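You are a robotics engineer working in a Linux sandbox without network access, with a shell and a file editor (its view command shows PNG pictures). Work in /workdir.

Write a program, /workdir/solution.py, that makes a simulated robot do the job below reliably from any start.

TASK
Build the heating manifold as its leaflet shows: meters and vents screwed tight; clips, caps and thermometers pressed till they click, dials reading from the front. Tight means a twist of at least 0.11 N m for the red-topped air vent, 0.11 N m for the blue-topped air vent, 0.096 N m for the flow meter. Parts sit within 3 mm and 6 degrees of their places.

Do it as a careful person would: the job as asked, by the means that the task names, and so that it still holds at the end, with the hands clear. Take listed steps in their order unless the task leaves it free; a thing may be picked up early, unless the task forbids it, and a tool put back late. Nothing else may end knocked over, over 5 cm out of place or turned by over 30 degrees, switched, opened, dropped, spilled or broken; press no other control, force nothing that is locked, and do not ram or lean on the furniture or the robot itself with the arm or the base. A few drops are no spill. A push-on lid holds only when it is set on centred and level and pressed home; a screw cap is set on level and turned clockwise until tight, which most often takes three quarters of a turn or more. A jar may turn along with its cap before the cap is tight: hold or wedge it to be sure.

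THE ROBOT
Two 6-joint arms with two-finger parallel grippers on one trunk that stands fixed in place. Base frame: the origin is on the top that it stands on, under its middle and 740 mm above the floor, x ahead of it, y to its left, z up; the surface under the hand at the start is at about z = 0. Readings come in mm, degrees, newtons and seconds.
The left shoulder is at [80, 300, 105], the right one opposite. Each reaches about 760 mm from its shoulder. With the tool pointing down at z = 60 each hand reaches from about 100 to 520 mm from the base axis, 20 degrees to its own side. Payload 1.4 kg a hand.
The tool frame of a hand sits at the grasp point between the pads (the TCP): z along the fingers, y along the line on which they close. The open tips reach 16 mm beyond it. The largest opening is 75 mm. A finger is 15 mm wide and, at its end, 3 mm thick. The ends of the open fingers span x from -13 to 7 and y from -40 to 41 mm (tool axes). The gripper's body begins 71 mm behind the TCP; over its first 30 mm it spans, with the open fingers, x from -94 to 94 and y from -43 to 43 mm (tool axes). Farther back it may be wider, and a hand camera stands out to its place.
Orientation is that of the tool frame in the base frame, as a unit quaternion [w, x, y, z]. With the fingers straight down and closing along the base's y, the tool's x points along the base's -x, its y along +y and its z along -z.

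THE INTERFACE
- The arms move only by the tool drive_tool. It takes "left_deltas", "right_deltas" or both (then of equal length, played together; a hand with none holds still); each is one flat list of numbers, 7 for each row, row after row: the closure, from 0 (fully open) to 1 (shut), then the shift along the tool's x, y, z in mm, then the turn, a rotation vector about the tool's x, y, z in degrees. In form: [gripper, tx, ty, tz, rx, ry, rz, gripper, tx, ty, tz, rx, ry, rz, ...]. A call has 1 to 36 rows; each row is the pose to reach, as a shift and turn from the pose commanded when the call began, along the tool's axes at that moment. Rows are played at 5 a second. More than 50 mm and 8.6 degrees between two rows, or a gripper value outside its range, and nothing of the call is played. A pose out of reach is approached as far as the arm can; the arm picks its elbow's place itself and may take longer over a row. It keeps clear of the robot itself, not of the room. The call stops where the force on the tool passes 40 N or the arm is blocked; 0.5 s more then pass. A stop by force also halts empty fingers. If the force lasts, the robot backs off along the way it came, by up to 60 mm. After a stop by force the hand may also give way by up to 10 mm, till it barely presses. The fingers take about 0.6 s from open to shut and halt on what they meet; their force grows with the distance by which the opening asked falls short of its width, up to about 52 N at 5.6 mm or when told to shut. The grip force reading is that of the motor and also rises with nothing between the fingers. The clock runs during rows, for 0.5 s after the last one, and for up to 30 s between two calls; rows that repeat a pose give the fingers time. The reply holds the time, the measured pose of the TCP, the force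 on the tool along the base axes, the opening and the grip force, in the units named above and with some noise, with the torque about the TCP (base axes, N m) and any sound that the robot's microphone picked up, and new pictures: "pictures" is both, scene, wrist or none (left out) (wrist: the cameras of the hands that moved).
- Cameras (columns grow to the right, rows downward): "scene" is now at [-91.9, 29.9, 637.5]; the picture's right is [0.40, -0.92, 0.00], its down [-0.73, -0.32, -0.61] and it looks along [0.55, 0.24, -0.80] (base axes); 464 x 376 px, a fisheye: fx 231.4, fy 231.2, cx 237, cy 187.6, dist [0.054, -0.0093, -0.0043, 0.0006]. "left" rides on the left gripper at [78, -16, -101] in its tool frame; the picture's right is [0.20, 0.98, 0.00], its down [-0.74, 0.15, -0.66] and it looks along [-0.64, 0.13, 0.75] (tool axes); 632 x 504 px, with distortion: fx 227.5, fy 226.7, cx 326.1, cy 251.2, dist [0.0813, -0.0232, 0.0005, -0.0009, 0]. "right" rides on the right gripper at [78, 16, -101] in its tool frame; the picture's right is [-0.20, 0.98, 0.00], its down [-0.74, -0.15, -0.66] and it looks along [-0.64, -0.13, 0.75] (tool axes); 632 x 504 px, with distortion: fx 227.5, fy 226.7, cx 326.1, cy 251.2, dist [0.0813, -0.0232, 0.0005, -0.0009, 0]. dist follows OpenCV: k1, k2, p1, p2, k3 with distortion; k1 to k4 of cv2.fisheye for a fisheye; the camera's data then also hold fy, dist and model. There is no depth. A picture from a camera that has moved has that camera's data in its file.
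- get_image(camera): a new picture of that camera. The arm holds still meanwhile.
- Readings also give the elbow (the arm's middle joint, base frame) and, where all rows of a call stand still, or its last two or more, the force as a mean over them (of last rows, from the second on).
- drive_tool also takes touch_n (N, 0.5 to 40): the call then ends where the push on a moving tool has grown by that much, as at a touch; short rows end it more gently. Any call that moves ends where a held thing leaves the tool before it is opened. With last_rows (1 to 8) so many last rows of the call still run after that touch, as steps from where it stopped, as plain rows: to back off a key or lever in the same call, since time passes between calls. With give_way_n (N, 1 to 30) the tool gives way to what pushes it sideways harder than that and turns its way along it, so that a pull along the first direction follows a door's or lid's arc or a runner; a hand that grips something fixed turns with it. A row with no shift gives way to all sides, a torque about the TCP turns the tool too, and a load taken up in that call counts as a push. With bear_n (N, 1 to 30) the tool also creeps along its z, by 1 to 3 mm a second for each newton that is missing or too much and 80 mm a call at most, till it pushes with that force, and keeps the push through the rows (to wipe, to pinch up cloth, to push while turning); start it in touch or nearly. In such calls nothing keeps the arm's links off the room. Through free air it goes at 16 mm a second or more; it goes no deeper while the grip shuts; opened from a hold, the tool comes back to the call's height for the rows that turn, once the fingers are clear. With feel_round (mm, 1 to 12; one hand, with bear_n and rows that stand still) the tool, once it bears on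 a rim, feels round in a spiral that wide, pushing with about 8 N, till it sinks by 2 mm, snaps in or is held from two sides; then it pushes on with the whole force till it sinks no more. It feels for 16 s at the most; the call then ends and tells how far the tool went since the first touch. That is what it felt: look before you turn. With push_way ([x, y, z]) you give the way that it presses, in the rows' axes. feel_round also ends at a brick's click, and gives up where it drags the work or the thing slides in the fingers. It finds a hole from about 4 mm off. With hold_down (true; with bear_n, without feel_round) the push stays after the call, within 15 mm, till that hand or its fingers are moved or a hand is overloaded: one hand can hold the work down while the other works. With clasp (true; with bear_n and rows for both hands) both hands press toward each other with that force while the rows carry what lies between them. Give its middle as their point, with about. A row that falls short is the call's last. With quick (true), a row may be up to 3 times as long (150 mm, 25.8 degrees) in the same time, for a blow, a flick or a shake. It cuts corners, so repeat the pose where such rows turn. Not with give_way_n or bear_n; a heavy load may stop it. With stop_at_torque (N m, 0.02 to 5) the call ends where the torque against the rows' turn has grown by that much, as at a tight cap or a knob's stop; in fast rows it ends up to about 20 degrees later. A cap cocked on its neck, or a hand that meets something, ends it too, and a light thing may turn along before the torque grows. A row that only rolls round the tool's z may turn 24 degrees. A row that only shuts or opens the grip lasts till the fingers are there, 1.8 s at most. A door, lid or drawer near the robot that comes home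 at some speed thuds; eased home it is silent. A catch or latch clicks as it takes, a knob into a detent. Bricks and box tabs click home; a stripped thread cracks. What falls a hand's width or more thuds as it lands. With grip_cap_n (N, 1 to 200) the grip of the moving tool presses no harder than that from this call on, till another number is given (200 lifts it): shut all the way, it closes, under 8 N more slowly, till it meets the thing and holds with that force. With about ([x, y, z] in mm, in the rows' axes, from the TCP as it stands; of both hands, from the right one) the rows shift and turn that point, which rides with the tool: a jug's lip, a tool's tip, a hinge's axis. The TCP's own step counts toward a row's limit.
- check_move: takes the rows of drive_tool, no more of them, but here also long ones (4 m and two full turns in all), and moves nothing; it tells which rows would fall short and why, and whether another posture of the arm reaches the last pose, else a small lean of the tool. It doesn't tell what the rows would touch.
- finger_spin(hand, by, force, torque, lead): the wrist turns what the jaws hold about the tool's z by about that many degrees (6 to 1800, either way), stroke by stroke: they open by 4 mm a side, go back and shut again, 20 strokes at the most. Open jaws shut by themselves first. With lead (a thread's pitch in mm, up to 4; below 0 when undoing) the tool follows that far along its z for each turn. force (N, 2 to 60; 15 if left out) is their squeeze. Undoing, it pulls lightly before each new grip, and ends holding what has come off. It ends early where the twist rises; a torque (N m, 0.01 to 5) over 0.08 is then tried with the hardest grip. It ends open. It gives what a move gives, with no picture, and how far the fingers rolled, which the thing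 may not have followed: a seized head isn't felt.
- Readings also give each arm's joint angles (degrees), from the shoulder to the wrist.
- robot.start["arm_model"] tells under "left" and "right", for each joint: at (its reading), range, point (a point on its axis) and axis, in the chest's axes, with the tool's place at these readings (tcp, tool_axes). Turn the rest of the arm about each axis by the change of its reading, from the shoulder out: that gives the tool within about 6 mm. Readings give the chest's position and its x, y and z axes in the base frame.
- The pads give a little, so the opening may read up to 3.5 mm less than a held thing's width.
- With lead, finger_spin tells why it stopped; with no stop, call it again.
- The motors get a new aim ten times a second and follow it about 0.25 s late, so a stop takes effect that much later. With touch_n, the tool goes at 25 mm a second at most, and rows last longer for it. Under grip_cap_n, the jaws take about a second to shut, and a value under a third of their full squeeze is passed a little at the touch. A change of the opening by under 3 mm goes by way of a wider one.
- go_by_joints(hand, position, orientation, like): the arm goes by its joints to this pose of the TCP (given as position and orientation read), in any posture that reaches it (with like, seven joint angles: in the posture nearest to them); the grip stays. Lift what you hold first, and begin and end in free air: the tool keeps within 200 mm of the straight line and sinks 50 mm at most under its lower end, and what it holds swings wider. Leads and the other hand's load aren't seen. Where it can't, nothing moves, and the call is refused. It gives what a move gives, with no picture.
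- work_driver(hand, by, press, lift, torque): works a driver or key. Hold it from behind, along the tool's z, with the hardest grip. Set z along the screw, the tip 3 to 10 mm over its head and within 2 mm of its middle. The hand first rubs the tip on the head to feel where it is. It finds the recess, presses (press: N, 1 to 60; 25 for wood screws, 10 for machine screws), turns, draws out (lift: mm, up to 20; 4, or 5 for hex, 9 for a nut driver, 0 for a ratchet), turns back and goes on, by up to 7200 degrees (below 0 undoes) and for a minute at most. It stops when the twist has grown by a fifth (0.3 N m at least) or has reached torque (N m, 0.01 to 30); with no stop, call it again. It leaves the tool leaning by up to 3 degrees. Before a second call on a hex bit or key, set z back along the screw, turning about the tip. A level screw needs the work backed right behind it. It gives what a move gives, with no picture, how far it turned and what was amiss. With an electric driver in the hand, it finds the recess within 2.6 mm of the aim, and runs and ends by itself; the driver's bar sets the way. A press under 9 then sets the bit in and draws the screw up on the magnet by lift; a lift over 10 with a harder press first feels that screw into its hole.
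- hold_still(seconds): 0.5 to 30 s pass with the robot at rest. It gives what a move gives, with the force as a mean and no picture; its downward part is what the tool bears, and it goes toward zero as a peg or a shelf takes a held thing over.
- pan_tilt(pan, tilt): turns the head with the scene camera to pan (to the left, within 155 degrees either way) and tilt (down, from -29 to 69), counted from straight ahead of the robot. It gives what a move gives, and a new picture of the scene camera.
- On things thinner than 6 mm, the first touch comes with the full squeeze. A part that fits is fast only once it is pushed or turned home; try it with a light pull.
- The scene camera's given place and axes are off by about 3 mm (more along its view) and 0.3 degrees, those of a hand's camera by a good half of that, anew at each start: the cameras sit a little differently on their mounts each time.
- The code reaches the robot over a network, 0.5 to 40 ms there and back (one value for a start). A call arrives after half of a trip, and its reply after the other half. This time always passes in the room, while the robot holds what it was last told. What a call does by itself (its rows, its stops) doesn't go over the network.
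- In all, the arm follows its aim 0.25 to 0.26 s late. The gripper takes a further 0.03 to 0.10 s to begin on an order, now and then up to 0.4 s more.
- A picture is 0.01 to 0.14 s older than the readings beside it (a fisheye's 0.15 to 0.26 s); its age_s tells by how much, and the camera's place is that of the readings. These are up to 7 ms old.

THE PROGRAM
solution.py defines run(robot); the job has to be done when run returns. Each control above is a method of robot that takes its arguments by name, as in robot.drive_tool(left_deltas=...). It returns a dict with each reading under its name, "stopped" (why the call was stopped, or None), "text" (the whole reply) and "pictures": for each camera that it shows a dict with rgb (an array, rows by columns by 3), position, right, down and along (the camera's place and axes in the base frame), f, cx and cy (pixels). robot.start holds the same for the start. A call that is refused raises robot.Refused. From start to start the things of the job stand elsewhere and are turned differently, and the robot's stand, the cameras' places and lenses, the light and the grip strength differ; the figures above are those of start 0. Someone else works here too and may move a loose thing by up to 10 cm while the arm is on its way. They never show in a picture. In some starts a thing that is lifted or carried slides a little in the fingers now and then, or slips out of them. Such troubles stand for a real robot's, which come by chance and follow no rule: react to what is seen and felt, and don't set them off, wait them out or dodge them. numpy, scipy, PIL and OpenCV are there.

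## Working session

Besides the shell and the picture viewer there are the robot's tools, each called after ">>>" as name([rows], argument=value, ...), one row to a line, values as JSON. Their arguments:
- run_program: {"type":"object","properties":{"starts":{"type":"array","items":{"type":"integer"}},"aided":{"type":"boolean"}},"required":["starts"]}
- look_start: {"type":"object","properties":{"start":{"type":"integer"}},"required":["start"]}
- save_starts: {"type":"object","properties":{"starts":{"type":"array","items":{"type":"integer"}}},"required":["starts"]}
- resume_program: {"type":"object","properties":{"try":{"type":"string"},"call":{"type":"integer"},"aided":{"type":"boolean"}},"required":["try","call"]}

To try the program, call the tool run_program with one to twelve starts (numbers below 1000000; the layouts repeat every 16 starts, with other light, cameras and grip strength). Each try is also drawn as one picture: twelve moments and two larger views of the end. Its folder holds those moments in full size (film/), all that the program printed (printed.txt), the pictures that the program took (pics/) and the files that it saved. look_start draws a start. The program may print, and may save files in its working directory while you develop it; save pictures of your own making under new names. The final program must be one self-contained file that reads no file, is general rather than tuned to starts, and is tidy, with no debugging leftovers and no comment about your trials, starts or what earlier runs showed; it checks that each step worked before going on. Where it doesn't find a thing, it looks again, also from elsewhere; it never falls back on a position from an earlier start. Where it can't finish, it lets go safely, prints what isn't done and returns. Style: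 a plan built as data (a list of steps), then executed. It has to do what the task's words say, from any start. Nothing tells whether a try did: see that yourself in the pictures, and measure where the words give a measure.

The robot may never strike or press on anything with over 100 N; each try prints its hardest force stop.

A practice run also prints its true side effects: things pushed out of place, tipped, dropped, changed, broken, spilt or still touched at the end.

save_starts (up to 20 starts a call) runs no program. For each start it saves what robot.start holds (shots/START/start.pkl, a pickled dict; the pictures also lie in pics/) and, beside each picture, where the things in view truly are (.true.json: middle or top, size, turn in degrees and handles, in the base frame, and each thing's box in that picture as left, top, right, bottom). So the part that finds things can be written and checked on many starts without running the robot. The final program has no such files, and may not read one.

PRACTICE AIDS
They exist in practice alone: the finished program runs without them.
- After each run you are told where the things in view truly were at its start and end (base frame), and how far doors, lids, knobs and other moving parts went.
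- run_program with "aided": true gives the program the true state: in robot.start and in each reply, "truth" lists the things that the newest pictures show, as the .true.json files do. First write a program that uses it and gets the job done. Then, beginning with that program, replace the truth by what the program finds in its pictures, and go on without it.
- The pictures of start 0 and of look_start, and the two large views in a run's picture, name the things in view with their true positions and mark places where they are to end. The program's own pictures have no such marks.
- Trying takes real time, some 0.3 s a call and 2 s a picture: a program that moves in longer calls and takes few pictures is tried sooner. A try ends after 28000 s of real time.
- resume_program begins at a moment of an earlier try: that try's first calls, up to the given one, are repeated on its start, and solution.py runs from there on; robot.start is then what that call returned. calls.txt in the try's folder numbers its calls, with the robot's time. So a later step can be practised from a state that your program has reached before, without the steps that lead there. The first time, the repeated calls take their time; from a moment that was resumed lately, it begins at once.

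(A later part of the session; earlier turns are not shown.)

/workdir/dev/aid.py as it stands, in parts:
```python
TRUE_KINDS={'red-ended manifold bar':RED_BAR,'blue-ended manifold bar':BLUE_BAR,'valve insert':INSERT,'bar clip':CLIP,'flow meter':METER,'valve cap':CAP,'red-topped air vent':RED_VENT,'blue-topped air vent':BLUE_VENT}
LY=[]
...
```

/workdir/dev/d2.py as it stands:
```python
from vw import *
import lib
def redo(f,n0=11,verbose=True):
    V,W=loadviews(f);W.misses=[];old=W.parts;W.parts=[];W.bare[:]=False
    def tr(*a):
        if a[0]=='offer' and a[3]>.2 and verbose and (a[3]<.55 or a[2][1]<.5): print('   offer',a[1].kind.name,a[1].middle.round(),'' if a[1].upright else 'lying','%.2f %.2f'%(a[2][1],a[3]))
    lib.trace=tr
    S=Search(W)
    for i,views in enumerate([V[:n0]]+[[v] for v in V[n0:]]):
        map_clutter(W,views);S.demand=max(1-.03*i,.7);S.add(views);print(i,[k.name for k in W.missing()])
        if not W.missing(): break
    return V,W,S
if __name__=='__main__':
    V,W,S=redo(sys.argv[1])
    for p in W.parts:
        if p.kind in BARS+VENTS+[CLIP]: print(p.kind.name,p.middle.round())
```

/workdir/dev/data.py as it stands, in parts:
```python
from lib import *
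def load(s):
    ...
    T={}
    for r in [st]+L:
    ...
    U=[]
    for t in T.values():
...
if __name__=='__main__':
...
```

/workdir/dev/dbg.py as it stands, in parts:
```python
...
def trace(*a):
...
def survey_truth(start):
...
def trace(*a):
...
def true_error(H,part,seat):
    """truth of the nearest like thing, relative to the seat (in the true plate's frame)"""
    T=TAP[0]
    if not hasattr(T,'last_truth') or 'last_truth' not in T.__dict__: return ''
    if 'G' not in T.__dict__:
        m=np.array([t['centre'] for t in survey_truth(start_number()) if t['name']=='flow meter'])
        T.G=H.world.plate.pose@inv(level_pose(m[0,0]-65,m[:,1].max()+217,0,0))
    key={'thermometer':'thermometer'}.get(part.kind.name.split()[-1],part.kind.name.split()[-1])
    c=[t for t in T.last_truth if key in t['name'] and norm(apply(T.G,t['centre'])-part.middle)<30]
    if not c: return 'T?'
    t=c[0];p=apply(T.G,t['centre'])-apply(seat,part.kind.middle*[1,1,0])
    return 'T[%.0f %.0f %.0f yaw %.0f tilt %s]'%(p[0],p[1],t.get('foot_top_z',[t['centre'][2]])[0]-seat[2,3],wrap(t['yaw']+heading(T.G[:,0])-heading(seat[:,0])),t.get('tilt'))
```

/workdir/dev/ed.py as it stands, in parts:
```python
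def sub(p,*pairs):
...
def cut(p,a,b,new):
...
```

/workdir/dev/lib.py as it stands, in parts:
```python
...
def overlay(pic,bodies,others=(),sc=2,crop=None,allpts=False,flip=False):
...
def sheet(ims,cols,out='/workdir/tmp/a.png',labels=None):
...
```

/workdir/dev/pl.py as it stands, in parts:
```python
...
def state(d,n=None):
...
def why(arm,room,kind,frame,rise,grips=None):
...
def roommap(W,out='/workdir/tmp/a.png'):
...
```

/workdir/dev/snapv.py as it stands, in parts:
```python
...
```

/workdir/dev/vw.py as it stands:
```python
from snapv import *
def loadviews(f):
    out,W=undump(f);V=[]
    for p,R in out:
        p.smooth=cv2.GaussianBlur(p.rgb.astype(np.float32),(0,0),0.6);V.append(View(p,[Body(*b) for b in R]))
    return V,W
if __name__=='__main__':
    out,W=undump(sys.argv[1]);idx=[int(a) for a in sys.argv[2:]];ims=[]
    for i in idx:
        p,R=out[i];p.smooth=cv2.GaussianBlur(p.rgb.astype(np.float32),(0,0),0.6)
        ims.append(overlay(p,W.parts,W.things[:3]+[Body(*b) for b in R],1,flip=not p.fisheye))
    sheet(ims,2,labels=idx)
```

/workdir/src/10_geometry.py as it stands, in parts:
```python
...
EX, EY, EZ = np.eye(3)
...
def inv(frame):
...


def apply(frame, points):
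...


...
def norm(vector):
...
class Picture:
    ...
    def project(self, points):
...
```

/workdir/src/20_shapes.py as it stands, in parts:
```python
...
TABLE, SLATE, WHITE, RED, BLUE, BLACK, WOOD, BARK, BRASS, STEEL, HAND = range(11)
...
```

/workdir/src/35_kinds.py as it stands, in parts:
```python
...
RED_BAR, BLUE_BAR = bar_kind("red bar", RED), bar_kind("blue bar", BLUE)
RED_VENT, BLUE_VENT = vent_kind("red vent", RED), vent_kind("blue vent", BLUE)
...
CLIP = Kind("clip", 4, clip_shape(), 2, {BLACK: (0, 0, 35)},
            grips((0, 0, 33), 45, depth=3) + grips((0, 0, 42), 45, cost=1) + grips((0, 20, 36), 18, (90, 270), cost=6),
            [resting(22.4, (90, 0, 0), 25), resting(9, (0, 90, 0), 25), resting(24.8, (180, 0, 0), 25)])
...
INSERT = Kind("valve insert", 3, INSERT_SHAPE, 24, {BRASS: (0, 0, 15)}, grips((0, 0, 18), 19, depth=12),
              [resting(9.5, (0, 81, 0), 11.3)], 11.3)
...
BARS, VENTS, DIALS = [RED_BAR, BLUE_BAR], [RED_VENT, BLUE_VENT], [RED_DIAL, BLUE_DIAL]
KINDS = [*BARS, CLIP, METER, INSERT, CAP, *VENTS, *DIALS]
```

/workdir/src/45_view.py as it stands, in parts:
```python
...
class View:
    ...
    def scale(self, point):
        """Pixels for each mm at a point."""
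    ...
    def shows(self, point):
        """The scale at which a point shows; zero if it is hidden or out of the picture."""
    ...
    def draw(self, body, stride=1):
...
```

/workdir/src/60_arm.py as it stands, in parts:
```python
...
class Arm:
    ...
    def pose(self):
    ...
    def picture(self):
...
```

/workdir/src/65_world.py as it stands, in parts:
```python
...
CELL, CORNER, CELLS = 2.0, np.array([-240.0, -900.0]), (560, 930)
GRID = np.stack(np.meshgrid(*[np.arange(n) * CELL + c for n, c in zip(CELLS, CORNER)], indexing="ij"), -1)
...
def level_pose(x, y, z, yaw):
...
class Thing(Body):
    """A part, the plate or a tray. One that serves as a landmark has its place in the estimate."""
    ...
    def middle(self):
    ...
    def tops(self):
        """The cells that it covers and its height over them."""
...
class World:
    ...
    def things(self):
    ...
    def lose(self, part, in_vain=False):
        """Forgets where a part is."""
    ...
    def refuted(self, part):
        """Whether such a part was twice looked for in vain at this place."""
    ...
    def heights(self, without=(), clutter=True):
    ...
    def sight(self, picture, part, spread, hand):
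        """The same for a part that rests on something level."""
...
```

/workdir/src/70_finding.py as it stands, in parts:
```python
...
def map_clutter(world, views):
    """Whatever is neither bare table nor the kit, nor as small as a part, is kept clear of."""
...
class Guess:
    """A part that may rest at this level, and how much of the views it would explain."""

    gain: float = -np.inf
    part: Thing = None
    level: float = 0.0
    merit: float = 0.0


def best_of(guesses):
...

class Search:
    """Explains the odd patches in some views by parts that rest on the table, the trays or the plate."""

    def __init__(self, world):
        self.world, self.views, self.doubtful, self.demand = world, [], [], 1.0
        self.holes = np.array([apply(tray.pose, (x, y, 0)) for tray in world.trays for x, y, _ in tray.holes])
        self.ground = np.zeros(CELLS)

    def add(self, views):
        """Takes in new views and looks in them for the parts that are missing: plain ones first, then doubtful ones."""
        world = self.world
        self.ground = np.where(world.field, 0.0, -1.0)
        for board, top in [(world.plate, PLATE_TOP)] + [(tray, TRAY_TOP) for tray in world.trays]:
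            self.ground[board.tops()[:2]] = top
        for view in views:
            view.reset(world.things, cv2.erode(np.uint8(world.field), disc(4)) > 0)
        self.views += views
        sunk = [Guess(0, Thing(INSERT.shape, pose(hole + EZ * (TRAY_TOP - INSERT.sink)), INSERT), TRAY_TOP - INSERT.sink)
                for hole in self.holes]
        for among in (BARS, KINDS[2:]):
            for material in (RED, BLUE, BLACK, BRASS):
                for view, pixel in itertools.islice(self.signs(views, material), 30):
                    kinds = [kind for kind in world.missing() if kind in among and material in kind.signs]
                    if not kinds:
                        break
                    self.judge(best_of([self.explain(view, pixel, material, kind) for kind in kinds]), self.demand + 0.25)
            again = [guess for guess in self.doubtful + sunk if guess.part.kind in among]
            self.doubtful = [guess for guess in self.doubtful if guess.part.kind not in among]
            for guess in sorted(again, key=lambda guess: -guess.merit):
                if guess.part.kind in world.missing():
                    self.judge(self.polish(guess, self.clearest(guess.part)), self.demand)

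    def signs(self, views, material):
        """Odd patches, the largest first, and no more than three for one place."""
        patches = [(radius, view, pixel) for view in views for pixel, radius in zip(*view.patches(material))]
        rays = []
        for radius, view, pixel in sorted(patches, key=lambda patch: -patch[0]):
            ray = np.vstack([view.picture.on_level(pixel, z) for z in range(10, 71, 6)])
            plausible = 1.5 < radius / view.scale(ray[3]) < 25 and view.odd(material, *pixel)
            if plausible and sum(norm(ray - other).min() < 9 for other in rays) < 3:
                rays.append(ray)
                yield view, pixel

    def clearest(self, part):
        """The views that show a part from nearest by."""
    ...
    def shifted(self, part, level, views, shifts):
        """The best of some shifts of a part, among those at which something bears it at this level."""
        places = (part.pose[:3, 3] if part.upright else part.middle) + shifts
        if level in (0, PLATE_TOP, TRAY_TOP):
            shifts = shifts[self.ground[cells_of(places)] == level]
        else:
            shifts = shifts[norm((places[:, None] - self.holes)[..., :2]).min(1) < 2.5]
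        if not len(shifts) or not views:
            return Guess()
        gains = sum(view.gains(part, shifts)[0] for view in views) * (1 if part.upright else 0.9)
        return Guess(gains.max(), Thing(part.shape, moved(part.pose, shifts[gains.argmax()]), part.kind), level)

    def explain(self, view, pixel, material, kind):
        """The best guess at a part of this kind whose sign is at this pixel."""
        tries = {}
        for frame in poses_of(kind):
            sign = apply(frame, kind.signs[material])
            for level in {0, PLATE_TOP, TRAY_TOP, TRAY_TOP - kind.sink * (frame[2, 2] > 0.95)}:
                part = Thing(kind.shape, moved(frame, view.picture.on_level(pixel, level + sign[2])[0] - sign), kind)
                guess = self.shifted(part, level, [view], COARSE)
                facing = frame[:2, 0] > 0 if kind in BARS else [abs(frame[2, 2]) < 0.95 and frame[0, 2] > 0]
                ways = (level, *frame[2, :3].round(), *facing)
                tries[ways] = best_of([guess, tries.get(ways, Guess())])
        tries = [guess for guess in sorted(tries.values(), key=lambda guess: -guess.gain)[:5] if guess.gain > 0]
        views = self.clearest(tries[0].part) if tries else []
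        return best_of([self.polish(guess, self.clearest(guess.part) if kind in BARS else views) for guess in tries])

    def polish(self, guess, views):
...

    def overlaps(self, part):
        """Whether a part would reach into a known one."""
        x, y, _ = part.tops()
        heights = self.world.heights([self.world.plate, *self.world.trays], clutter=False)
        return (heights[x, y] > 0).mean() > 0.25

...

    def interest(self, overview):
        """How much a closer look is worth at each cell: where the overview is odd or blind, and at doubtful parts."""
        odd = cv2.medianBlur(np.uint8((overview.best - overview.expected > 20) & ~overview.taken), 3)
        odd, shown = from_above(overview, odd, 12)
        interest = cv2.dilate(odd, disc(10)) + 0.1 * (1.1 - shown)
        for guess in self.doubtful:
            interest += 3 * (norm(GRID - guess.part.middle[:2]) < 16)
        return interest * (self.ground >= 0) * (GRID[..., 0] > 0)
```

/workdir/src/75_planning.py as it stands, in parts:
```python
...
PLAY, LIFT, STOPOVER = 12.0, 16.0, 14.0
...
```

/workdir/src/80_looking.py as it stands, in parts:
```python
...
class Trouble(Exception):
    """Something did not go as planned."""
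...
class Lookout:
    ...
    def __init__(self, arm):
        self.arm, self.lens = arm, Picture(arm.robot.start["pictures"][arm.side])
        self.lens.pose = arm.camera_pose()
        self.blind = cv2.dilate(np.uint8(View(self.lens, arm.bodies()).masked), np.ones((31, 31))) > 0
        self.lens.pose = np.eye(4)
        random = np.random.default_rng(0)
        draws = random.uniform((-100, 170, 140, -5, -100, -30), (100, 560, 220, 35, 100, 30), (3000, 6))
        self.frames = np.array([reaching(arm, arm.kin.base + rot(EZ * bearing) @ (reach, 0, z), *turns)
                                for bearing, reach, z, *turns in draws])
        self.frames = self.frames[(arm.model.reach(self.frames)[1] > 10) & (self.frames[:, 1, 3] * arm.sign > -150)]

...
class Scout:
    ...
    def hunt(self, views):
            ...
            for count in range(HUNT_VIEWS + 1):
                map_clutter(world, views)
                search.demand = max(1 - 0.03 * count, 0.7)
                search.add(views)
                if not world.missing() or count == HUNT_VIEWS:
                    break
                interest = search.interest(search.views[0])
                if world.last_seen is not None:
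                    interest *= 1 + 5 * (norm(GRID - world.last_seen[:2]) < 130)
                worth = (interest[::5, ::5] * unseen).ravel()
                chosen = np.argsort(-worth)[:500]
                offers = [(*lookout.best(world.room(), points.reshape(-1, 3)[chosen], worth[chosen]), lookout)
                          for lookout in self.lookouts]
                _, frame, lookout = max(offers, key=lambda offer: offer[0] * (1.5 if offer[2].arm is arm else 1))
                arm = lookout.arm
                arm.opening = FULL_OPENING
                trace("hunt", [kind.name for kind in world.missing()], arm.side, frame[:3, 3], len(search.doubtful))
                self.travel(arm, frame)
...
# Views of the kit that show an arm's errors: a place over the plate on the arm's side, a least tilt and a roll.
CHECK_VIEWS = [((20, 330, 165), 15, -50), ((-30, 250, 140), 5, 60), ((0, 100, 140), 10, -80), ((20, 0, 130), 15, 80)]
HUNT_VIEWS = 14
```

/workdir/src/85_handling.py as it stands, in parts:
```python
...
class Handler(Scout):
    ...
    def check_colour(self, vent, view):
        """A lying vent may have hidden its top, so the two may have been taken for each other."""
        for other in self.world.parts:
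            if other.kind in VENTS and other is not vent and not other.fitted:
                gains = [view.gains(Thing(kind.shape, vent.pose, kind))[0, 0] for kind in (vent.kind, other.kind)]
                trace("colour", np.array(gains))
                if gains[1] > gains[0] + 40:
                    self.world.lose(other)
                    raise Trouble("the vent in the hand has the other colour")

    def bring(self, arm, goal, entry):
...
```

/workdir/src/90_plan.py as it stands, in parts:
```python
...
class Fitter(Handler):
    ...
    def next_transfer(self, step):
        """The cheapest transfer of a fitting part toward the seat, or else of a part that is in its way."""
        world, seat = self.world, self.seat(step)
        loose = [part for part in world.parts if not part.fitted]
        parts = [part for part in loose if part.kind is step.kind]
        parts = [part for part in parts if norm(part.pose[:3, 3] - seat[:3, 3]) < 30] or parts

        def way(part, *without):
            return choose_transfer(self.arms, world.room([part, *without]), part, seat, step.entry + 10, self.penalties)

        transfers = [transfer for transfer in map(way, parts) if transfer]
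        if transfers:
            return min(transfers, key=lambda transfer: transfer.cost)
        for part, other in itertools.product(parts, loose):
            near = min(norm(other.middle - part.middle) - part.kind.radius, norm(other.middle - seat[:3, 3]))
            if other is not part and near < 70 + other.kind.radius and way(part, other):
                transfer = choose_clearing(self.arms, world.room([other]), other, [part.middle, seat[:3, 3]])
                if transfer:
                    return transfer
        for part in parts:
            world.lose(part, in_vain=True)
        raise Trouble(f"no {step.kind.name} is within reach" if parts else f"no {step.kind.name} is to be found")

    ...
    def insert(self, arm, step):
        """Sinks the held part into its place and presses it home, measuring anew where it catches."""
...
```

```bash
cd /workdir/dev && export OMP_NUM_THREADS=1 OPENBLAS_NUM_THREADS=1 && python data.py; cat > /tmp/q.py <<'E'
import sys; sys.path.insert(0,'/workdir/dev')
from pl import *
for s in (9,13):
  for t in survey_truth(s):
    if t['centre'][0]>600: print(s,t)
E
python /tmp/q.py; tail -30 ../runs/019_start25/trace.txt | cut -c1-170; ls ../runs/019_start25/views
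```

```text
0 13 18 plate 335.0 230.0 | inser(536,-78,10)L81 inser(225,-248,15) redve(644,-124,30) bluev(124,-175,30) therm(415,452,22) inser(168,310,15)
1 13 18 plate 335.0 30.0 | inser(151,-222,15) inser(198,-41,15) redve(279,-465,14)L90 bluev(552,-247,30) therm(415,252,22) inser(156,-339,15)
2 13 17 plate 335.0 -70.0 | inser(166,-218,15) inser(196,-306,15) inser(162,-443,15) redve(115,-520,30) bluev(562,-453,30)
3 13 20 plate 335.0 30.0 | inser(289,-424,15) inser(602,-415,15) redve(154,-229,30) bluev(575,-329,30) therm(404,246,22) therm(305,252,22) inser(203,-42,15)
4 13 18 plate 335.0 80.0 | inser(200,-175,15) inser(279,-414,15) redve(483,-58,30) bluev(153,-199,30) therm(405,321,22) inser(186,5,15)
5 13 19 plate 335.0 80.0 | inser(475,179,15) inser(554,-262,15) inser(485,-23,15) bar c(251,-381,23)L90 redve(569,-203,30) bluev(554,-378,30) therm(405,322,22) therm(307,299,22)
6 13 19 plate 335.0 230.0 | inser(208,105,15) inser(566,-42,15) inser(138,-172,15) redve(638,-41,30) bluev(581,-205,30) therm(415,452,22) therm(315,452,22)
7 13 17 plate 335.0 230.0 | inser(139,159,15) inser(202,121,15) redve(198,-35,30) bluev(171,-198,30) inser(151,81,15)
8 13 21 plate 335.0 230.0 | inser(457,138,15) inser(363,-231,15) redve(603,-127,30) bluev(145,-164,30) therm(392,448,22) therm(292,445,22) inser(201,104,15)
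9 13 18 plate 335.0 130.0 | inser(229,-362,15) redve(569,-125,30) bluev(565,-263,14)L90 therm(390,370,22) inser(200,145,15) inser(695,-139,15)
10 13 18 plate 335.0 230.0 | inser(163,-23,15) inser(580,-25,15) inser(335,-111,20) redve(196,-104,30) bluev(158,-233,30) therm(393,450,22)
11 13 17 plate 285.0 230.0 | inser(196,-258,15) inser(426,301,15) inser(51,-162,15) redve(587,-122,30) bluev(499,-35,30)
12 13 19 plate 335.0 230.0 | inser(469,-236,15) inser(598,-68,15) inser(540,-197,15) redve(556,-141,30) bluev(156,-48,30) therm(393,475,22) therm(293,469,22)
13 13 18 plate 335.0 230.0 | inser(558,-101,15) inser(155,62,15) inser(378,57,15) redve(106,-161,30) bluev(685,-142,30) therm(390,446,22)
14 13 18 plate 335.0 130.0 | inser(161,-243,15) inser(335,-149,20) inser(372,-321,15) redve(260,-350,30) bluev(577,-184,30) therm(392,355,22)
15 13 20 plate 285.0 180.0 | inser(537,-84,15) inser(425,60,15) redve(502,-137,30) bluev(489,-272,30) therm(365,402,22) therm(265,402,22) inser(292,9,15)
9 {'name': 'valve insert', 'centre': [695.0, -139.0, 15.0], 'size': [20.0, 20.0, 29.0], 'yaw': 179.0, 'tilt': 0, 'foot_top_z': [0.0, 29.0]}
13 {'name': 'blue-topped air vent', 'centre': [685.0, -142.0, 30.0], 'size': [28.0, 28.0, 59.0], 'yaw': -117.0, 'tilt': 0, 'foot_top_z': [0.0, 59.0]}
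542 hunt ['valve insert'] left [490.8 486.4 179.5] 1
544 hunt ['valve insert'] left [440.4 398.1 188.2] 1
546 hunt ['valve insert'] left [313.7 110.5 179.5] 1
548 hunt ['valve insert'] right [463.7 -346.2 164.3] 1
551 hunt ['valve insert'] right [553.8 -81.6 175.1] 1
553    offer valve insert [325.0 -376.0 10.0] lying 0.85 0.30 ACC
553    offer valve insert [325.0 -376.0 10.0] lying 0.84 0.30 ACC
553 hunt ['valve insert'] right [71.4 -98.0 168.0] 1
555 hunt ['valve insert'] left [440.4 398.1 188.2] 1
558 hunt ['valve insert'] left [486.2 455.0 211.9] 1
560 hunt ['valve insert'] left [201.4 744.4 175.4] 1
562 hunt ['valve insert'] left [228.4 168.3 192.1] 1
564 hunt ['valve insert'] left [490.8 486.4 179.5] 1
566 TROUBLE no valve insert is within reach
568 hunt ['valve insert'] right [365.6 -349.1 155.6] 1
571 hunt ['valve insert'] left [490.8 486.4 179.5] 2
574 hunt ['valve insert'] left [313.7 110.5 179.5] 2
576 hunt ['valve insert'] right [616.3 -332.9 179.5] 2
579 hunt ['valve insert'] right [309.4 -233.7 202.1] 2
581 hunt ['valve insert'] right [553.8 -81.6 175.1] 2
583 hunt ['valve insert'] left [440.4 398.1 188.2] 2
586 hunt ['valve insert'] left [201.4 744.4 175.4] 2
588 hunt ['valve insert'] left [228.4 168.3 192.1] 2
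590 hunt ['valve insert'] left [168.4 -109.5 205.9] 1
592 hunt ['valve insert'] left [71.4 502.0 168.0] 1
594 hunt ['valve insert'] right [558.4 -156.0 145.0] 1
597 hunt ['valve insert'] right [463.7 -346.2 164.3] 0
599 hunt ['valve insert'] right [71.4 -98.0 168.0] 1
601 TROUBLE no valve insert is to be found
602 END t=1430 cpu=228 mem=453
0028.pkl
0405.pkl
0442.pkl
0477.pkl
0507.pkl
0540.pkl
0566.pkl
0601.pkl
```

```bash
cd /workdir && grep -n "insert" runs/019_start25/trace.txt | grep -v hunt | head -40 | cut -c1-170; export OMP_NUM_THREADS=1 OPENBLAS_NUM_THREADS=1; cat > /tmp/q.py <<'E'
import sys; sys.path.insert(0,'/workdir/dev')
from pl import *
H=state('019_start25',394)
W=H.world
for p in W.parts:
    if p.kind is INSERT: print(p.middle,p.upright,p.fitted)
arm=H.arms[1]
print(arm.kin.base, arm.kin.range.T)
room=W.room([p for p in W.parts if p.kind is INSERT and not p.fitted])
why(arm,room,INSERT,level_pose(695,-134,0,0),LIFT)
roommap(W)
E
python /tmp/q.py
```

```text
205:358 #### 9 valve insert on the blue bar, set in t=782
206:358 == valve insert [194.7 149.6 14.2] left 22.50 5.32 True
220:376 #### 10 valve insert on the blue bar, set in t=812
221:376 == valve insert [227.6 -359.9 14.2] right 30.00 6.33 True
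234:394 #### 11 valve insert on the blue bar, set in t=848
235:394 TROUBLE no valve insert is within reach
239:405 TROUBLE no valve insert is within reach
253:439    offer valve insert [707.0 392.0 10.0] lying 0.25 0.33 
255:442 TROUBLE no valve insert is to be found
270:477 TROUBLE no valve insert is to be found
273:483    offer valve insert [695.0 -383.0 10.0] lying 0.26 0.34 
285:507    offer valve insert [707.0 385.0 10.0] lying 0.59 0.38 ACC
286:507 TROUBLE no valve insert is within reach
301:540 TROUBLE no valve insert is to be found
307:553    offer valve insert [325.0 -376.0 10.0] lying 0.85 0.30 ACC
308:553    offer valve insert [325.0 -376.0 10.0] lying 0.84 0.30 ACC
315:566 TROUBLE no valve insert is within reach
330:601 TROUBLE no valve insert is to be found
[282.11 133.68  79.2 ] True True
[282.22 183.62  79.2 ] True True
[ 695.48 -132.86    9.95] False False
[  59.8 -299.9    0. ] [[-148.  -88.    2.  -88.    2. -118.]
 [ 173.  118.  175.   88.  178.  118.]]
right [ 0.  0. 18.] 45.0 spare [7. 4. 1. 6.] margins [ 9. 18.  0.]
right [ 0.  0. 18.] 52.5 spare [42. 40. 37. 47.] margins [ 9. 18.  2.]
right [ 0.  0. 18.] 60.0 spare [64. 64. 65. 70.] margins [ 9. 18.  0.]
right [ 0.  0. 18.] 67.5 spare [66. 67. 67. 69.] margins [ 9. 13.  0.]
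right [ 0.  0. 18.] 75.0 spare [57. 59. 60. 62.] margins [ 9. 13.  0.]
right [ 0.  0. 18.] 82.5 spare [43. 44. 45. 46.] margins [ 9. 13.  0.]
right [ 0.  0. 18.] 90.0 spare [29. 30. 31. 31.] margins [9. 9. 0.]
right [ 0.  0. 18.] 97.5 spare [17. 18. 18. 16.] margins [9. 1. 0.]
right [ 0.  0. 18.] 105.0 spare [8. 9. 9. 5.] margins [9. 0. 0.]
```

```bash
cd /workdir && export OMP_NUM_THREADS=1 OPENBLAS_NUM_THREADS=1; cat > /tmp/q.py <<'E'
import sys; sys.path.insert(0,'/workdir/dev')
from vw import *
V,W=loadviews('/workdir/runs/019_start25/views/0028.pkl')
P=np.array([695,-134,14.]);ims=[];lab=[]
for i,v in enumerate(V):
    if v.shows(P):
        u,w=v.picture.project(P).astype(int)
        im=np.pad(v.picture.rgb,((40,40),(40,40),(0,0)))[w:w+80,u:u+80]
        ims.append(cv2.resize(im,None,fx=4,fy=4,interpolation=cv2.INTER_CUBIC));lab.append('%d %.2f'%(i,v.scale(P)))
print(lab,len(V))
sheet(ims,4,labels=lab)
E
python /tmp/q.py; grep -n "hunt\|offer" runs/019_start25/trace.txt | head -12 | cut -c1-150
```

```text
['0 0.23', '1 0.46', '6 0.29', '10 0.23', '12 0.45', '13 0.62'] 14
1:22    offer blue bar [333.0 451.0 42.0]  0.55 0.55 
2:22    offer blue bar [333.0 451.0 42.0]  0.55 0.55 
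3:22    offer red vent [563.0 -258.0 14.0] lying 0.95 0.51 ACC
4:22 hunt ['blue vent'] left [490.8 486.4 179.5] 0
5:24 hunt ['blue vent'] left [313.7 -38.8 163.2] 0
6:26    offer blue vent [566.0 -121.0 29.0]  0.60 0.34 
7:26    offer blue vent [565.0 -121.0 29.0]  0.60 0.33 
8:26 hunt ['blue vent'] left [470.5 -77.6 141.0] 1
9:28    offer blue vent [566.0 -120.0 29.0]  0.61 0.35 
10:28    offer blue vent [566.0 -120.0 29.0]  0.60 0.35 ACC
236:397 hunt ['valve insert'] left [490.8 486.4 179.5] 1
237:400 hunt ['valve insert'] left [313.7 110.5 179.5] 0
```

View /workdir/tmp/a.png

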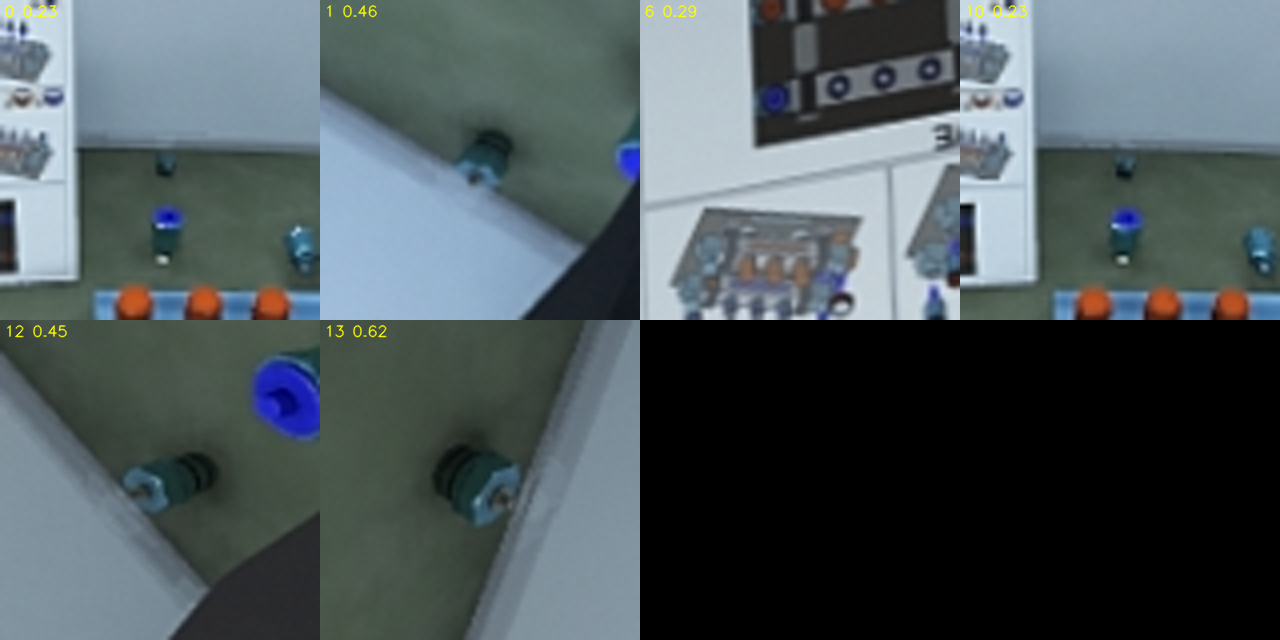

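```bash
cd /workdir && export OMP_NUM_THREADS=1 OPENBLAS_NUM_THREADS=1; cat src/40_fit.py; cat dev/ed.py
```

```text
# ---------------------------------------------------------------------------
# Fitting shapes to the edges in a picture
# ---------------------------------------------------------------------------

OPPONENT = np.array([[1, 1, 1], [3, -3, 0], [1.7, 1.7, -3.4]]) / 3


class Edges:
    """The visible edge points of some bodies in a picture, with the picture's edges found near them."""

    def __init__(self, picture, measured, others):
        eye = picture.pose[:3, 3]
        bodies = list(measured) + list(others)
        found = [body.edges(eye) for body in measured]
        points, steps, shown = map(np.concatenate, zip(*found))
        owner = np.concatenate([np.full(len(f[0]), i) for i, f in enumerate(found)])
        pixels = picture.project(points)
        along = (picture.project(points + steps * 0.01) - pixels) * 100
        keep = np.flatnonzero(shown & picture.inside(pixels, 4) & (norm(along) > 0.4))
        reach = norm(points[keep] - eye)
        keep = keep[cast(bodies, eye, unit(points[keep] - eye))[0] > reach - 0.6]
        normals = unit(along[keep])[:, ::-1] * [1, -1]
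        sides = np.zeros((2, 0), int)
        if len(keep):
            beside = np.vstack([pixels[keep] - 1.3 * normals, pixels[keep] + 1.3 * normals])
            sides = cast(bodies, eye, picture.rays(beside))[1].reshape(2, -1)
        useful = (sides[0] != sides[1]) | np.isin(sides[0], (BRASS, STEEL))
        keep, self.normals, self.sides = keep[useful], normals[useful], sides[:, useful]
        self.picture, self.index = picture, keep
        self.points, self.pixels, self.owner = points[keep], pixels[keep], owner[keep]
        self.close = norm(self.points - eye) < 165
        self.weights = np.minimum(norm(along[keep]) / 4, 1) * np.where(self.sides[0] == self.sides[1], 0.5, 1)
        self.slopes = np.stack([((picture.project(self.points + 0.01 * axis) - self.pixels)
                                 * self.normals).sum(1) * 100 for axis in np.eye(3)], 1)

    def jacobian(self, origin):
        """Pixels across each edge for each mm and degree of a motion about the origin."""
        return np.c_[self.slopes, np.cross(self.points - origin, self.slopes) * RAD]

    def search(self, reach, count):
        """Finds the strongest fitting edges within reach pixels across each point."""
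        offsets = np.arange(-reach - 2, reach + 3.0)
        line = self.pixels[:, None] + offsets[:, None] * self.normals[:, None]
        along = self.normals[:, None, ::-1] * [1, -1]
        colour = sum(self.picture.colours(line + k * along) for k in (-1, 0, 1)) / 3 @ OPPONENT.T
        change = colour[:, 2:] - colour[:, :-2]
        expected = (COLOURS[self.sides[1]] - COLOURS[self.sides[0]]) @ OPPONENT.T
        shiny = np.isin(self.sides, (BRASS, STEEL)).any(0) & ~np.isin(self.sides, (BLACK, HAND)).any(0)
        expected[:, 0] *= np.where(shiny, 0, 1)
        size = norm(change)
        agree = (change * unit(expected)[:, None]).sum(-1) / (size + 1e-6)
        agree = np.where(shiny[:, None], np.clip(0.8 + 2 * agree * (norm(expected) > 25)[:, None], 0, 1),
                         np.clip(2.5 * agree - 0.5, 0, 1))
        agree = np.maximum(agree, 0.7 * self.close[:, None])
        contrast = size / (colour[:, 1:-1, 0] + 40)
        strength = agree * contrast ** 2 / (contrast ** 2 + 0.12 ** 2) * self.picture.inside(line[:, 1:-1], 1)
        low, mid, high = size[:, :-2], size[:, 1:-1], size[:, 2:]
        strength = np.where((mid >= low) & (mid > high), strength[:, 1:-1], 0)
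        places = offsets[2:-2] + 0.5 * (high - low) / np.maximum(2 * mid - low - high, 1e-6)
        order = np.argsort(-strength, axis=1)[:, :count]
        self.strengths = np.take_along_axis(strength, order, 1)
        self.places = np.where(self.strengths > 0, np.take_along_axis(places, order, 1), 1e3)

    def match(self, shifts, blur):
        """For the points shifted so far: how well each meets an edge, and where that edge lies."""
        near = self.strengths * np.exp(-0.5 * ((self.places - shifts[..., None]) / blur) ** 2)
        total = near.sum(-1)
        return total, (near * self.places).sum(-1) / (total + 1e-12)

    def score(self, shifts, blur):
        near = self.strengths * np.exp(-0.5 * ((self.places - shifts[..., None]) / blur) ** 2)
        return np.log1p(near.max(-1) / 0.25) @ self.weights

    def normal_equations(self, jacobian, shifts, blur):
        total, places = self.match(shifts, blur)
        weights = self.weights * total / (total + 0.2) / (1.5 * blur) ** 2
        return (jacobian.T * weights) @ jacobian, jacobian.T @ (weights * places)


def best_alignment(edges, jacobian, offset, wide):
    """The step in the unknowns (of unit prior spread, now at offset) that lays the points on the edges."""
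    size = len(offset)
    starts = [np.zeros(size)]
    if wide > 2:
        random = np.random.default_rng(0)
        mean, root = -offset, np.eye(size)
        for blur in np.geomspace(max(wide / 3, 1.5), 1.5, 4):
            draws = mean + random.standard_normal((300, size)) @ root.T
            merit = edges.score((draws @ jacobian.T).astype(np.float32), blur) - ((draws + offset) ** 2).sum(1)
            best = draws[np.argsort(-merit)[:24]]
            starts += list(best[:2])
            mean = best[:8].mean(0)
            root = np.linalg.cholesky(np.cov(best.T).reshape(size, size) + 1e-4 * np.eye(size))
    results = []
    for step in starts:
        for blur in (2.0, 1.6, 1.3, 1.0, 1.0, 0.8, 0.8, 0.7, 0.7)[0 if wide > 1 else 3:]:
            lhs, rhs = edges.normal_equations(jacobian, jacobian @ step, blur)
            step = np.linalg.solve(lhs + np.eye(size), rhs - offset)
        results.append((edges.score(jacobian @ step, 0.9) - ((step + offset) ** 2).sum(), step, lhs))
    return max(results, key=lambda result: result[0])[1:]


def fit(picture, measured, others=(), camera_spread=None, spreads=(), rounds=3):
    """Moves the camera and the first measured bodies so that the bodies' edges meet those of the picture.

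    A spread is a 6 x n matrix whose columns are the one-sigma twists that are allowed. Held bodies ride
    with the camera. Returns the unknowns, the information gained on them and each body's edge support.
    """
    camera_spread = np.zeros((6, 0)) if camera_spread is None else camera_spread
    bounds = np.cumsum([0, camera_spread.shape[1]] + [spread.shape[1] for spread in spreads])
    state, gained = np.zeros(bounds[-1]), np.zeros((bounds[-1],) * 2)
    support = np.zeros((len(measured), 2))
    riders = [body for body in [*measured, *others] if body.held]
    for turn in range(rounds):
        edges = Edges(picture, measured, others)
        if len(edges.points) < 8:
            break
        fixed = np.array([not body.held for body in measured])[edges.owner]
        blocks = [-edges.jacobian(picture.pose[:3, 3]) @ camera_spread * fixed[:, None]]
        blocks += [edges.jacobian(measured[i].pose[:3, 3]) @ spread * (edges.owner == i)[:, None]
                   for i, spread in enumerate(spreads)]
        jacobian = np.hstack(blocks)
        wide = np.percentile(norm(jacobian), 80) if turn == 0 else norm(last_shifts[None])[0]
        edges.search(int(np.clip(2.5 * wide + 3, 4, 45)), 3 if wide < 2 else 7)
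        step, gained = best_alignment(edges, jacobian, state, wide if turn == 0 else min(wide, 2))
        state = state + step
        last_shifts = jacobian @ step / np.sqrt(len(jacobian))
        camera = moved(picture.pose, camera_spread @ step[:bounds[1]])
        for i, spread in enumerate(spreads):
            measured[i].pose = moved(measured[i].pose, spread @ step[bounds[i + 1]:bounds[i + 2]])
        for body in riders:
            body.pose = camera @ inv(picture.pose) @ body.pose
        picture.pose = camera
        met = np.minimum(edges.match(jacobian @ step, 1.0)[0], 1) * edges.weights
        support = np.stack([np.bincount(edges.owner, w, len(measured)) for w in (met, edges.weights)], 1)
        if norm(last_shifts) < 0.5:
            break
    return state, gained, support[:, 0] / (support[:, 1] + 1e-6), support[:, 1]
def sub(p,*pairs):
    p='/workdir/'+p;s=open(p).read()
    for a,b in pairs:
        assert a in s,(p,a)
        s=s.replace(a,b)
    open(p,'w').write(s)
def cut(p,a,b,new):
    p='/workdir/'+p;s=open(p).read();i=s.index(a);j=s.index(b,i) if b else len(s)
    open(p,'w').write(s[:i]+new+s[j:])
```

```bash
cd /workdir && export OMP_NUM_THREADS=1 OPENBLAS_NUM_THREADS=1; cat > /tmp/e.py <<'E'
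import sys; sys.path.insert(0,'/workdir/dev')
from ed import *
cut('src/70_finding.py','''        for among in (BARS, KINDS[2:]):''','''    def signs(self''','''        for among in (BARS, KINDS[2:]):
            for material in (RED, BLUE, BLACK, BRASS):
                for view, pixel in itertools.islice(self.signs(views, material), 30):
                    kinds = [kind for kind in self.wanted() if kind in among and material in kind.signs]
                    if not kinds:
                        break
                    self.judge([guess for kind in kinds for guess in self.explain(view, pixel, material, kind)], 0.25)
            again = [guess for guess in self.doubtful + sunk if guess.part.kind in among]
            self.doubtful = [guess for guess in self.doubtful if guess.part.kind not in among]
            for guess in sorted(again, key=lambda guess: -guess.merit):
                if guess.part.kind in self.wanted():
                    self.judge([self.polish(guess, self.clearest(guess.part))])

    def wanted(self):
        """The kinds to look for. Of two loose vents, either may turn out to be the red one."""
        missing = self.world.missing()
        either = set(VENTS) & set(missing) and not any(part.fitted for part in self.world.parts if part.kind in VENTS)
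        return [kind for kind in KINDS if kind in missing or kind in VENTS and either]

''')
sub('src/70_finding.py',
('''        gains = sum(view.gains(part, shifts)[0] for view in views) * (1 if part.upright else 0.9)
''','''        gains = sum(view.gains(part, shifts)[0] for view in views) * (0.9 + 0.1 * part.pose[2, 2])
'''),
('''"""The best guess at a part of this kind whose sign is at this pixel."""''','''"""The best guesses at a part of this kind whose sign is at this pixel."""'''),
('''        return best_of([self.polish(guess, self.clearest(guess.part) if kind in BARS else views) for guess in tries])''',
'''        return [self.polish(guess, self.clearest(guess.part) if kind in BARS else views) for guess in tries]'''))
cut('src/70_finding.py','''    def overlaps(self''','''    def interest(self''','''    def overlap(self, part, others):
        """The share of a part that would reach into other parts."""
        x, y, _ = part.tops()
        taken = self.world.heights([thing for thing in self.world.things if thing not in others], clutter=False) > 0
        return taken[x, y].sum() / max(len(x), 1)

    def assess(self, guess):
        """Rates a guess by how far its colours and, from near enough, its outline are confirmed."""
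        part, views = guess.part, self.clearest(guess.part)
        gains = np.array([view.gains(part)[:, 0] for view in views] + [(0, 30)])
        share = gains[:, 0].sum() / gains[:, 1].sum()
        if share < 0.22 or self.world.refuted(part) or self.overlap(part, self.world.parts) > 0.25:
            return
        fits = [(0, part.pose)]
        for i in np.argsort(-gains[:-1, 1])[:2]:
            if views[i].scale(part.middle) > 0.45:
                part.pose = fits[0][1]
                fits.append((self.world.sight(views[i].picture, part, 1.5, views[i].robot), part.pose))
        guess.support, part.pose = max(fits, key=lambda one: one[0])
        guess.merit = (share + guess.support) * (guess.support > 0.2 or len(fits) == 1)
        trace("offer", part, (self.demand, share), guess.support)

    def judge(self, guesses, extra=0.0):
        """Takes the best of some guesses into the world, or keeps it as doubtful. A part most likely stands upright."""
        best = best_of(guesses)
        guesses = [guess for guess in guesses if guess.gain > max(0.6 * best.gain, 0)]
        upright = best_of([guess for guess in guesses if guess.part.upright and guess.part.kind is best.part.kind])
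        guesses = [guess for guess in {best, upright} if guess.gain > 0]
        for guess in guesses:
            self.assess(guess)
        best = max(guesses, key=lambda guess: guess.merit * (1.15 if guess is upright else 1), default=best)
        if best.support > 0.38 * self.demand and best.merit > self.demand + extra:
            self.accept(best.part)
        elif best.merit:
            rivals = [old for old in self.doubtful if norm(best.part.middle - old.part.middle) < 10]
            self.doubtful = [old for old in self.doubtful if old not in rivals]
            self.doubtful.append(max([best, *rivals], key=lambda one: one.merit))

    def accept(self, part):
        """Adds a part to the world. A lying vent may hide its top, so the redder of two is the red one."""
        self.world.parts.append(part)
        vents = [vent for vent in self.world.parts if vent.kind in VENTS and not vent.fitted]
        if part in vents and len(vents) == 2:
            for vent, kind in zip(sorted(vents, key=lambda vent: -redness(vent, self.clearest(vent))), VENTS):
                vent.kind, vent.shape = kind, kind.shape
        for view in self.views:
            view.draw(part)

''')
sub('src/70_finding.py',('''    level: float = 0.0
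    merit: float = 0.0
''','''    level: float = 0.0
    support: float = 0.0
    merit: float = 0.0
'''),('''class Search:''','''def redness(vent, views):
    """How much better these views show a vent with a red top than with a blue one."""
    red, blue = [sum(view.gains(Thing(kind.shape, vent.pose, kind))[0, 0] for view in views) for kind in VENTS]
    return red - blue


class Search:'''))
E
python /tmp/e.py; cat dev/lib.py | head -20; ls runs/*/views/ | head -60 | tr '\n' ' '
```

```text
import glob,pickle,sys,time,json,os
for _f in sorted(glob.glob('/workdir/src/*.py')):
    exec(compile(open(_f).read(),_f,'exec'))
np.set_printoptions(suppress=True,precision=2,linewidth=170)
def pic_of(r):
    return Picture(list(r['pictures'].values())[0])
def overlay(pic,bodies,others=(),sc=2,crop=None,allpts=False,flip=False):
    im=cv2.resize(pic.rgb[:,:,::-1].copy(),None,fx=sc,fy=sc,interpolation=cv2.INTER_CUBIC)
    if bodies:
        e=Edges(pic,bodies,others)
        if len(e.points):
            e.search(3,2);t,_=e.match(np.zeros(len(e.points)),0.8)
            for p,n,ok in zip(e.pixels,e.normals,t>0.3):
                a=(p+.5)*sc-.5;d=n[::-1]*[1,-1]*(1.0 if sc<3 else 2)
                cv2.line(im,tuple(((a-d)*16).astype(int)),tuple(((a+d)*16).astype(int)),(0,255,0) if ok else (255,0,255),1,cv2.LINE_AA,4)
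    if crop is not None:
        x0,y0,x1,y1=[int(v*sc) for v in crop]
        im=cv2.copyMakeBorder(im,600,600,600,600,0)[y0+600:y1+600,x0+600:x1+600]
    return im[::-1,::-1].copy() if flip else im.copy()
def sheet(ims,cols,out='/workdir/tmp/a.png',labels=None):
runs/017_start16/views/: 0027.pkl  runs/017_start17/views/: 0056.pkl  runs/018_start18/views/: 0022.pkl  runs/018_start19/views/: 0025.pkl 0106.pkl 0426.pkl 0504.pkl 0555.pkl  runs/018_start20/views/: 0022.pkl  runs/019_start21/views/: 0026.pkl  runs/019_start22/views/: 0025.pkl  runs/019_start23/views/: 0038.pkl 0143.pkl 0384.pkl 0550.pkl  runs/019_start24/views/: 0034.pkl 0410.pkl 0563.pkl  runs/019_start25/views/: 0028.pkl 0405.pkl 0442.pkl 0477.pkl 0507.pkl 0540.pkl 0566.pkl 0601.pkl 
```

```bash
cd /workdir && export OMP_NUM_THREADS=1 OPENBLAS_NUM_THREADS=1; cat > /tmp/e.py <<'E'
import sys; sys.path.insert(0,'/workdir/dev')
from ed import *
sub('src/70_finding.py',('for guess in {best, upright} if','for guess in dict.fromkeys([best, upright]) if'),
('''        """Adds a part to the world. A lying vent may hide its top, so the redder of two is the red one."""
        self.world.parts.append(part)
        vents = [vent for vent in self.world.parts if vent.kind in VENTS and not vent.fitted]
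''','''        """Adds a part to the world, in place of any that were mistaken for pieces of it."""
        world = self.world
        if part.kind in BARS:
            world.parts = [other for other in world.parts if other.fitted or self.overlap(other, [part]) < 0.4]
        world.parts.append(part)
        vents = [vent for vent in world.parts if vent.kind in VENTS and not vent.fitted]
'''),
('''        taken = self.world.heights([thing for thing in self.world.things if thing not in others], clutter=False) > 0
''','''        taken = np.zeros(CELLS, bool)
        for other in others:
            taken[other.tops()[:2]] = True
'''),
('''"""The kinds to look for. Of two loose vents, either may turn out to be the red one."""''','''"""The kinds to look for. A lying vent may hide its top, so of two loose ones either may be the red one."""'''))
sub('src/80_looking.py',('''                    interest *= 1 + 5 * (norm(GRID - world.last_seen[:2]) < 130)
''','''                    away = norm(GRID - world.last_seen[:2])
                    interest = interest * (1 + 5 * (away < 130)) + 10 * (away < 40)
'''),
('''CHECK_VIEWS = [((20, 330, 165), 15, -50), ((-30, 250, 140), 5, 60), ((0, 100, 140), 10, -80), ((20, 0, 130), 15, 80)]''',
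'''CHECK_VIEWS = [((-90, 380, 170), 0, 0), ((20, 330, 165), 15, -50), ((-30, 250, 140), 5, 60), ((0, 100, 140), 10, -80),
               ((20, 0, 130), 15, 80)]'''),
('(100, 560, 220, 35, 100, 30)','(100, 600, 220, 35, 100, 30)'))
sub('src/85_handling.py',('''        for other in self.world.parts:
            if other.kind in VENTS and other is not vent and not other.fitted:
                gains = [view.gains(Thing(kind.shape, vent.pose, kind))[0, 0] for kind in (vent.kind, other.kind)]
                trace("colour", np.array(gains))
                if gains[1] > gains[0] + 40:
                    self.world.lose(other)
                    raise Trouble("the vent in the hand has the other colour")
''','''        trace("colour", vent.kind.name, redness(vent, [view]))
        if redness(vent, [view]) * (1 if vent.kind is RED_VENT else -1) < -40:
            for other in self.world.parts[:]:
                if other.kind in VENTS and other is not vent and not other.fitted:
                    self.world.lose(other)
            raise Trouble("the vent in the hand has the other colour")
'''))
sub('src/90_plan.py',('near < 70 + other.kind.radius','near < 170'))
E
python /tmp/e.py; cat > dev/d5.py <<'E'
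from d2 import *
def check(f,n0=None):
    V,W=loadviews(f);s=int(f.split('start')[1].split('/')[0])
    n0=n0 or [i for i,v in enumerate(V) if v.picture.fisheye][-1]+1
    t=time.time();V,W,S=redo(f,n0,False)
    U=survey_truth(s);m=np.array([t['centre'] for t in U if t['name']=='flow meter'])
    G=W.plate.pose@inv(level_pose(m[0,0]-65,m[:,1].max()+217,0,0));bad=[]
    for p in W.parts:
        if p.kind in DIALS or p.kind in BARS: continue
        u=min(U,key=lambda t:norm(apply(G,t['centre'])-p.middle));d=norm(apply(G,u['centre'])-p.middle)
        nm=u['name'].replace('-topped air','').replace('bar clip','clip')
        if d>6 or nm!=p.kind.name or bool(u.get('tilt'))==p.upright: bad.append((p.kind.name,p.middle.round(),p.upright,nm,round(d)))
    print(f.split('/')[-3],'%.0fs'%(time.time()-t),bad,flush=True)
if __name__=='__main__':
    for f in sys.argv[1:]: check(f)
E
cd dev; (python d5.py ../runs/019_start25/views/0028.pkl ../runs/019_start23/views/0038.pkl ../runs/019_start21/views/0026.pkl ../runs/018_start18/views/0022.pkl > /tmp/o1 2>&1 &  python d5.py ../runs/019_start22/views/0025.pkl ../runs/019_start24/views/0034.pkl ../runs/018_start19/views/0025.pkl ../runs/018_start20/views/0022.pkl > /tmp/o2 2>&1; wait); cat /tmp/o1 /tmp/o2 | cut -c1-200
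```

```text
Traceback (most recent call last):
  File "/workdir/dev/d5.py", line 15, in <module>
    for f in sys.argv[1:]: check(f)
                           ~~~~~^^^
  File "/workdir/dev/d5.py", line 3, in check
    V,W=loadviews(f);s=int(f.split('start')[1].split('/')[0])
        ~~~~~~~~~^^^
  File "/workdir/dev/vw.py", line 3, in loadviews
    out,W=undump(f);V=[]
          ~~~~~~^^^
  File "<string>", line 51, in undump
FileNotFoundError: [Errno 2] No such file or directory: '../runs/019_start25/views/0028.pkl'
Traceback (most recent call last):
  File "/workdir/dev/d5.py", line 15, in <module>
    for f in sys.argv[1:]: check(f)
                           ~~~~~^^^
  File "/workdir/dev/d5.py", line 3, in check
    V,W=loadviews(f);s=int(f.split('start')[1].split('/')[0])
        ~~~~~~~~~^^^
  File "/workdir/dev/vw.py", line 3, in loadviews
    out,W=undump(f);V=[]
          ~~~~~~^^^
  File "<string>", line 51, in undump
FileNotFoundError: [Errno 2] No such file or directory: '../runs/019_start22/views/0025.pkl'
```

```bash
cd /workdir/dev && export OMP_NUM_THREADS=1 OPENBLAS_NUM_THREADS=1; R=/workdir/runs; (python d5.py $R/019_start25/views/0028.pkl $R/019_start23/views/0038.pkl $R/019_start21/views/0026.pkl $R/018_start18/views/0022.pkl > /tmp/o1 2>&1 &  python d5.py $R/019_start22/views/0025.pkl $R/019_start24/views/0034.pkl $R/018_start19/views/0025.pkl $R/018_start20/views/0022.pkl > /tmp/o2 2>&1; wait); cat /tmp/o1 /tmp/o2 | cut -c1-200
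```

```text
0 ['blue vent']
1 ['blue vent']
2 []
019_start25 46s []
0 ['red bar']
1 ['red bar']
2 ['red bar']
3 ['red bar']
4 ['red bar']
5 ['red bar']
6 ['red bar']
7 []
019_start23 69s [('clip', array([ 252., -168.,   42.]), np.False_, 'clip', 2), ('blue vent', array([467., 630.,  31.]), np.False_, 'red-ended manifold bar', 134)]
0 ['red vent']
1 ['red vent']
2 []
019_start21 41s []
0 []
018_start18 40s []
0 ['valve insert']
1 []
019_start22 32s []
0 ['red bar']
1 ['red bar']
2 ['red bar']
3 ['red bar']
4 ['red bar']
5 []
019_start24 53s [('blue vent', array([469., 619.,  31.]), np.False_, 'red-ended manifold bar', 134)]
0 ['valve insert']
1 []
018_start19 47s []
0 []
018_start20 53s []
```

```bash
cd /workdir/dev && export OMP_NUM_THREADS=1 OPENBLAS_NUM_THREADS=1; cat > /tmp/q.py <<'E'
import sys; sys.path.insert(0,'/workdir/dev')
from d2 import *
f='/workdir/runs/019_start23/views/0038.pkl'
V,W=loadviews(f);W.misses=[];W.parts=[];W.bare[:]=False
def tr(*a):
    p=a[1]
    if a[0]=='offer' and (norm(p.middle[:2]-(252,-168))<15 or p.middle[1]>560): print('   offer',p.kind.name,p.middle.round(),p.pose[:3,2].round(1),'%.2f %.2f'%(a[2][1],a[3]))
lib.trace=tr
S=Search(W)
for i,views in enumerate([V[:11]]+[[v] for v in V[11:]]):
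    map_clutter(W,views);S.demand=max(1-.03*i,.7);S.add(views);print(i,[k.name for k in W.missing()])
    if not W.missing(): break
b=[p for p in W.parts if p.kind is RED_BAR][0];v=[p for p in W.parts if p.kind is BLUE_VENT][0]
print(b.pose.round(1),S.overlap(v,[b]))
ims=[]
for P in (v.middle,np.array([252,-168,42.])):
  for w in S.clearest(Thing(CLIP.shape,pose(P-EZ*25),CLIP))[:3]:
    u,x=w.picture.project(P).astype(int)
    ims.append(overlay(w.picture,W.parts,W.things[:3]+w.robot,3,(u-55,x-55,u+55,x+55)))
sheet(ims,3)
E
python /tmp/q.py
```

```text
   offer red vent [302. 620.  31.] [-1. -0.  0.] 0.37 0.26
   offer red vent [290. 615.  31.] [ 0.7 -0.7  0. ] 0.41 0.24
   offer red vent [290. 615.  31.] [ 0.7 -0.7  0. ] 0.40 0.23
   offer red vent [288. 615.  31.] [ 0.7 -0.7  0. ] 0.40 0.21
   offer red vent [295. 619.  31.] [ 0.9 -0.3  0. ] 0.44 0.29
   offer red vent [303. 621.  31.] [1.  0.2 0. ] 0.43 0.21
   offer clip [ 252. -168.   42.] [ 0. -0. -1.] 0.65 0.66
   offer red vent [467. 630.  31.] [ 1.  -0.2  0. ] 0.85 0.43
   offer red vent [454. 609.  46.] [0. 0. 1.] 0.58 0.24
0 ['red bar']
1 ['red bar']
2 ['red bar']
3 ['red bar']
4 ['red bar']
5 ['red bar']
6 ['red bar']
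   offer red bar [334. 609.  42.] [0. 0. 1.] 0.56 0.57
7 []
[[  1.   -0.    0.  335.3]
 [  0.    1.    0.  609.5]
 [  0.    0.    1.    5. ]
 [  0.    0.    0.    1. ]] 0.31761006289308175
```

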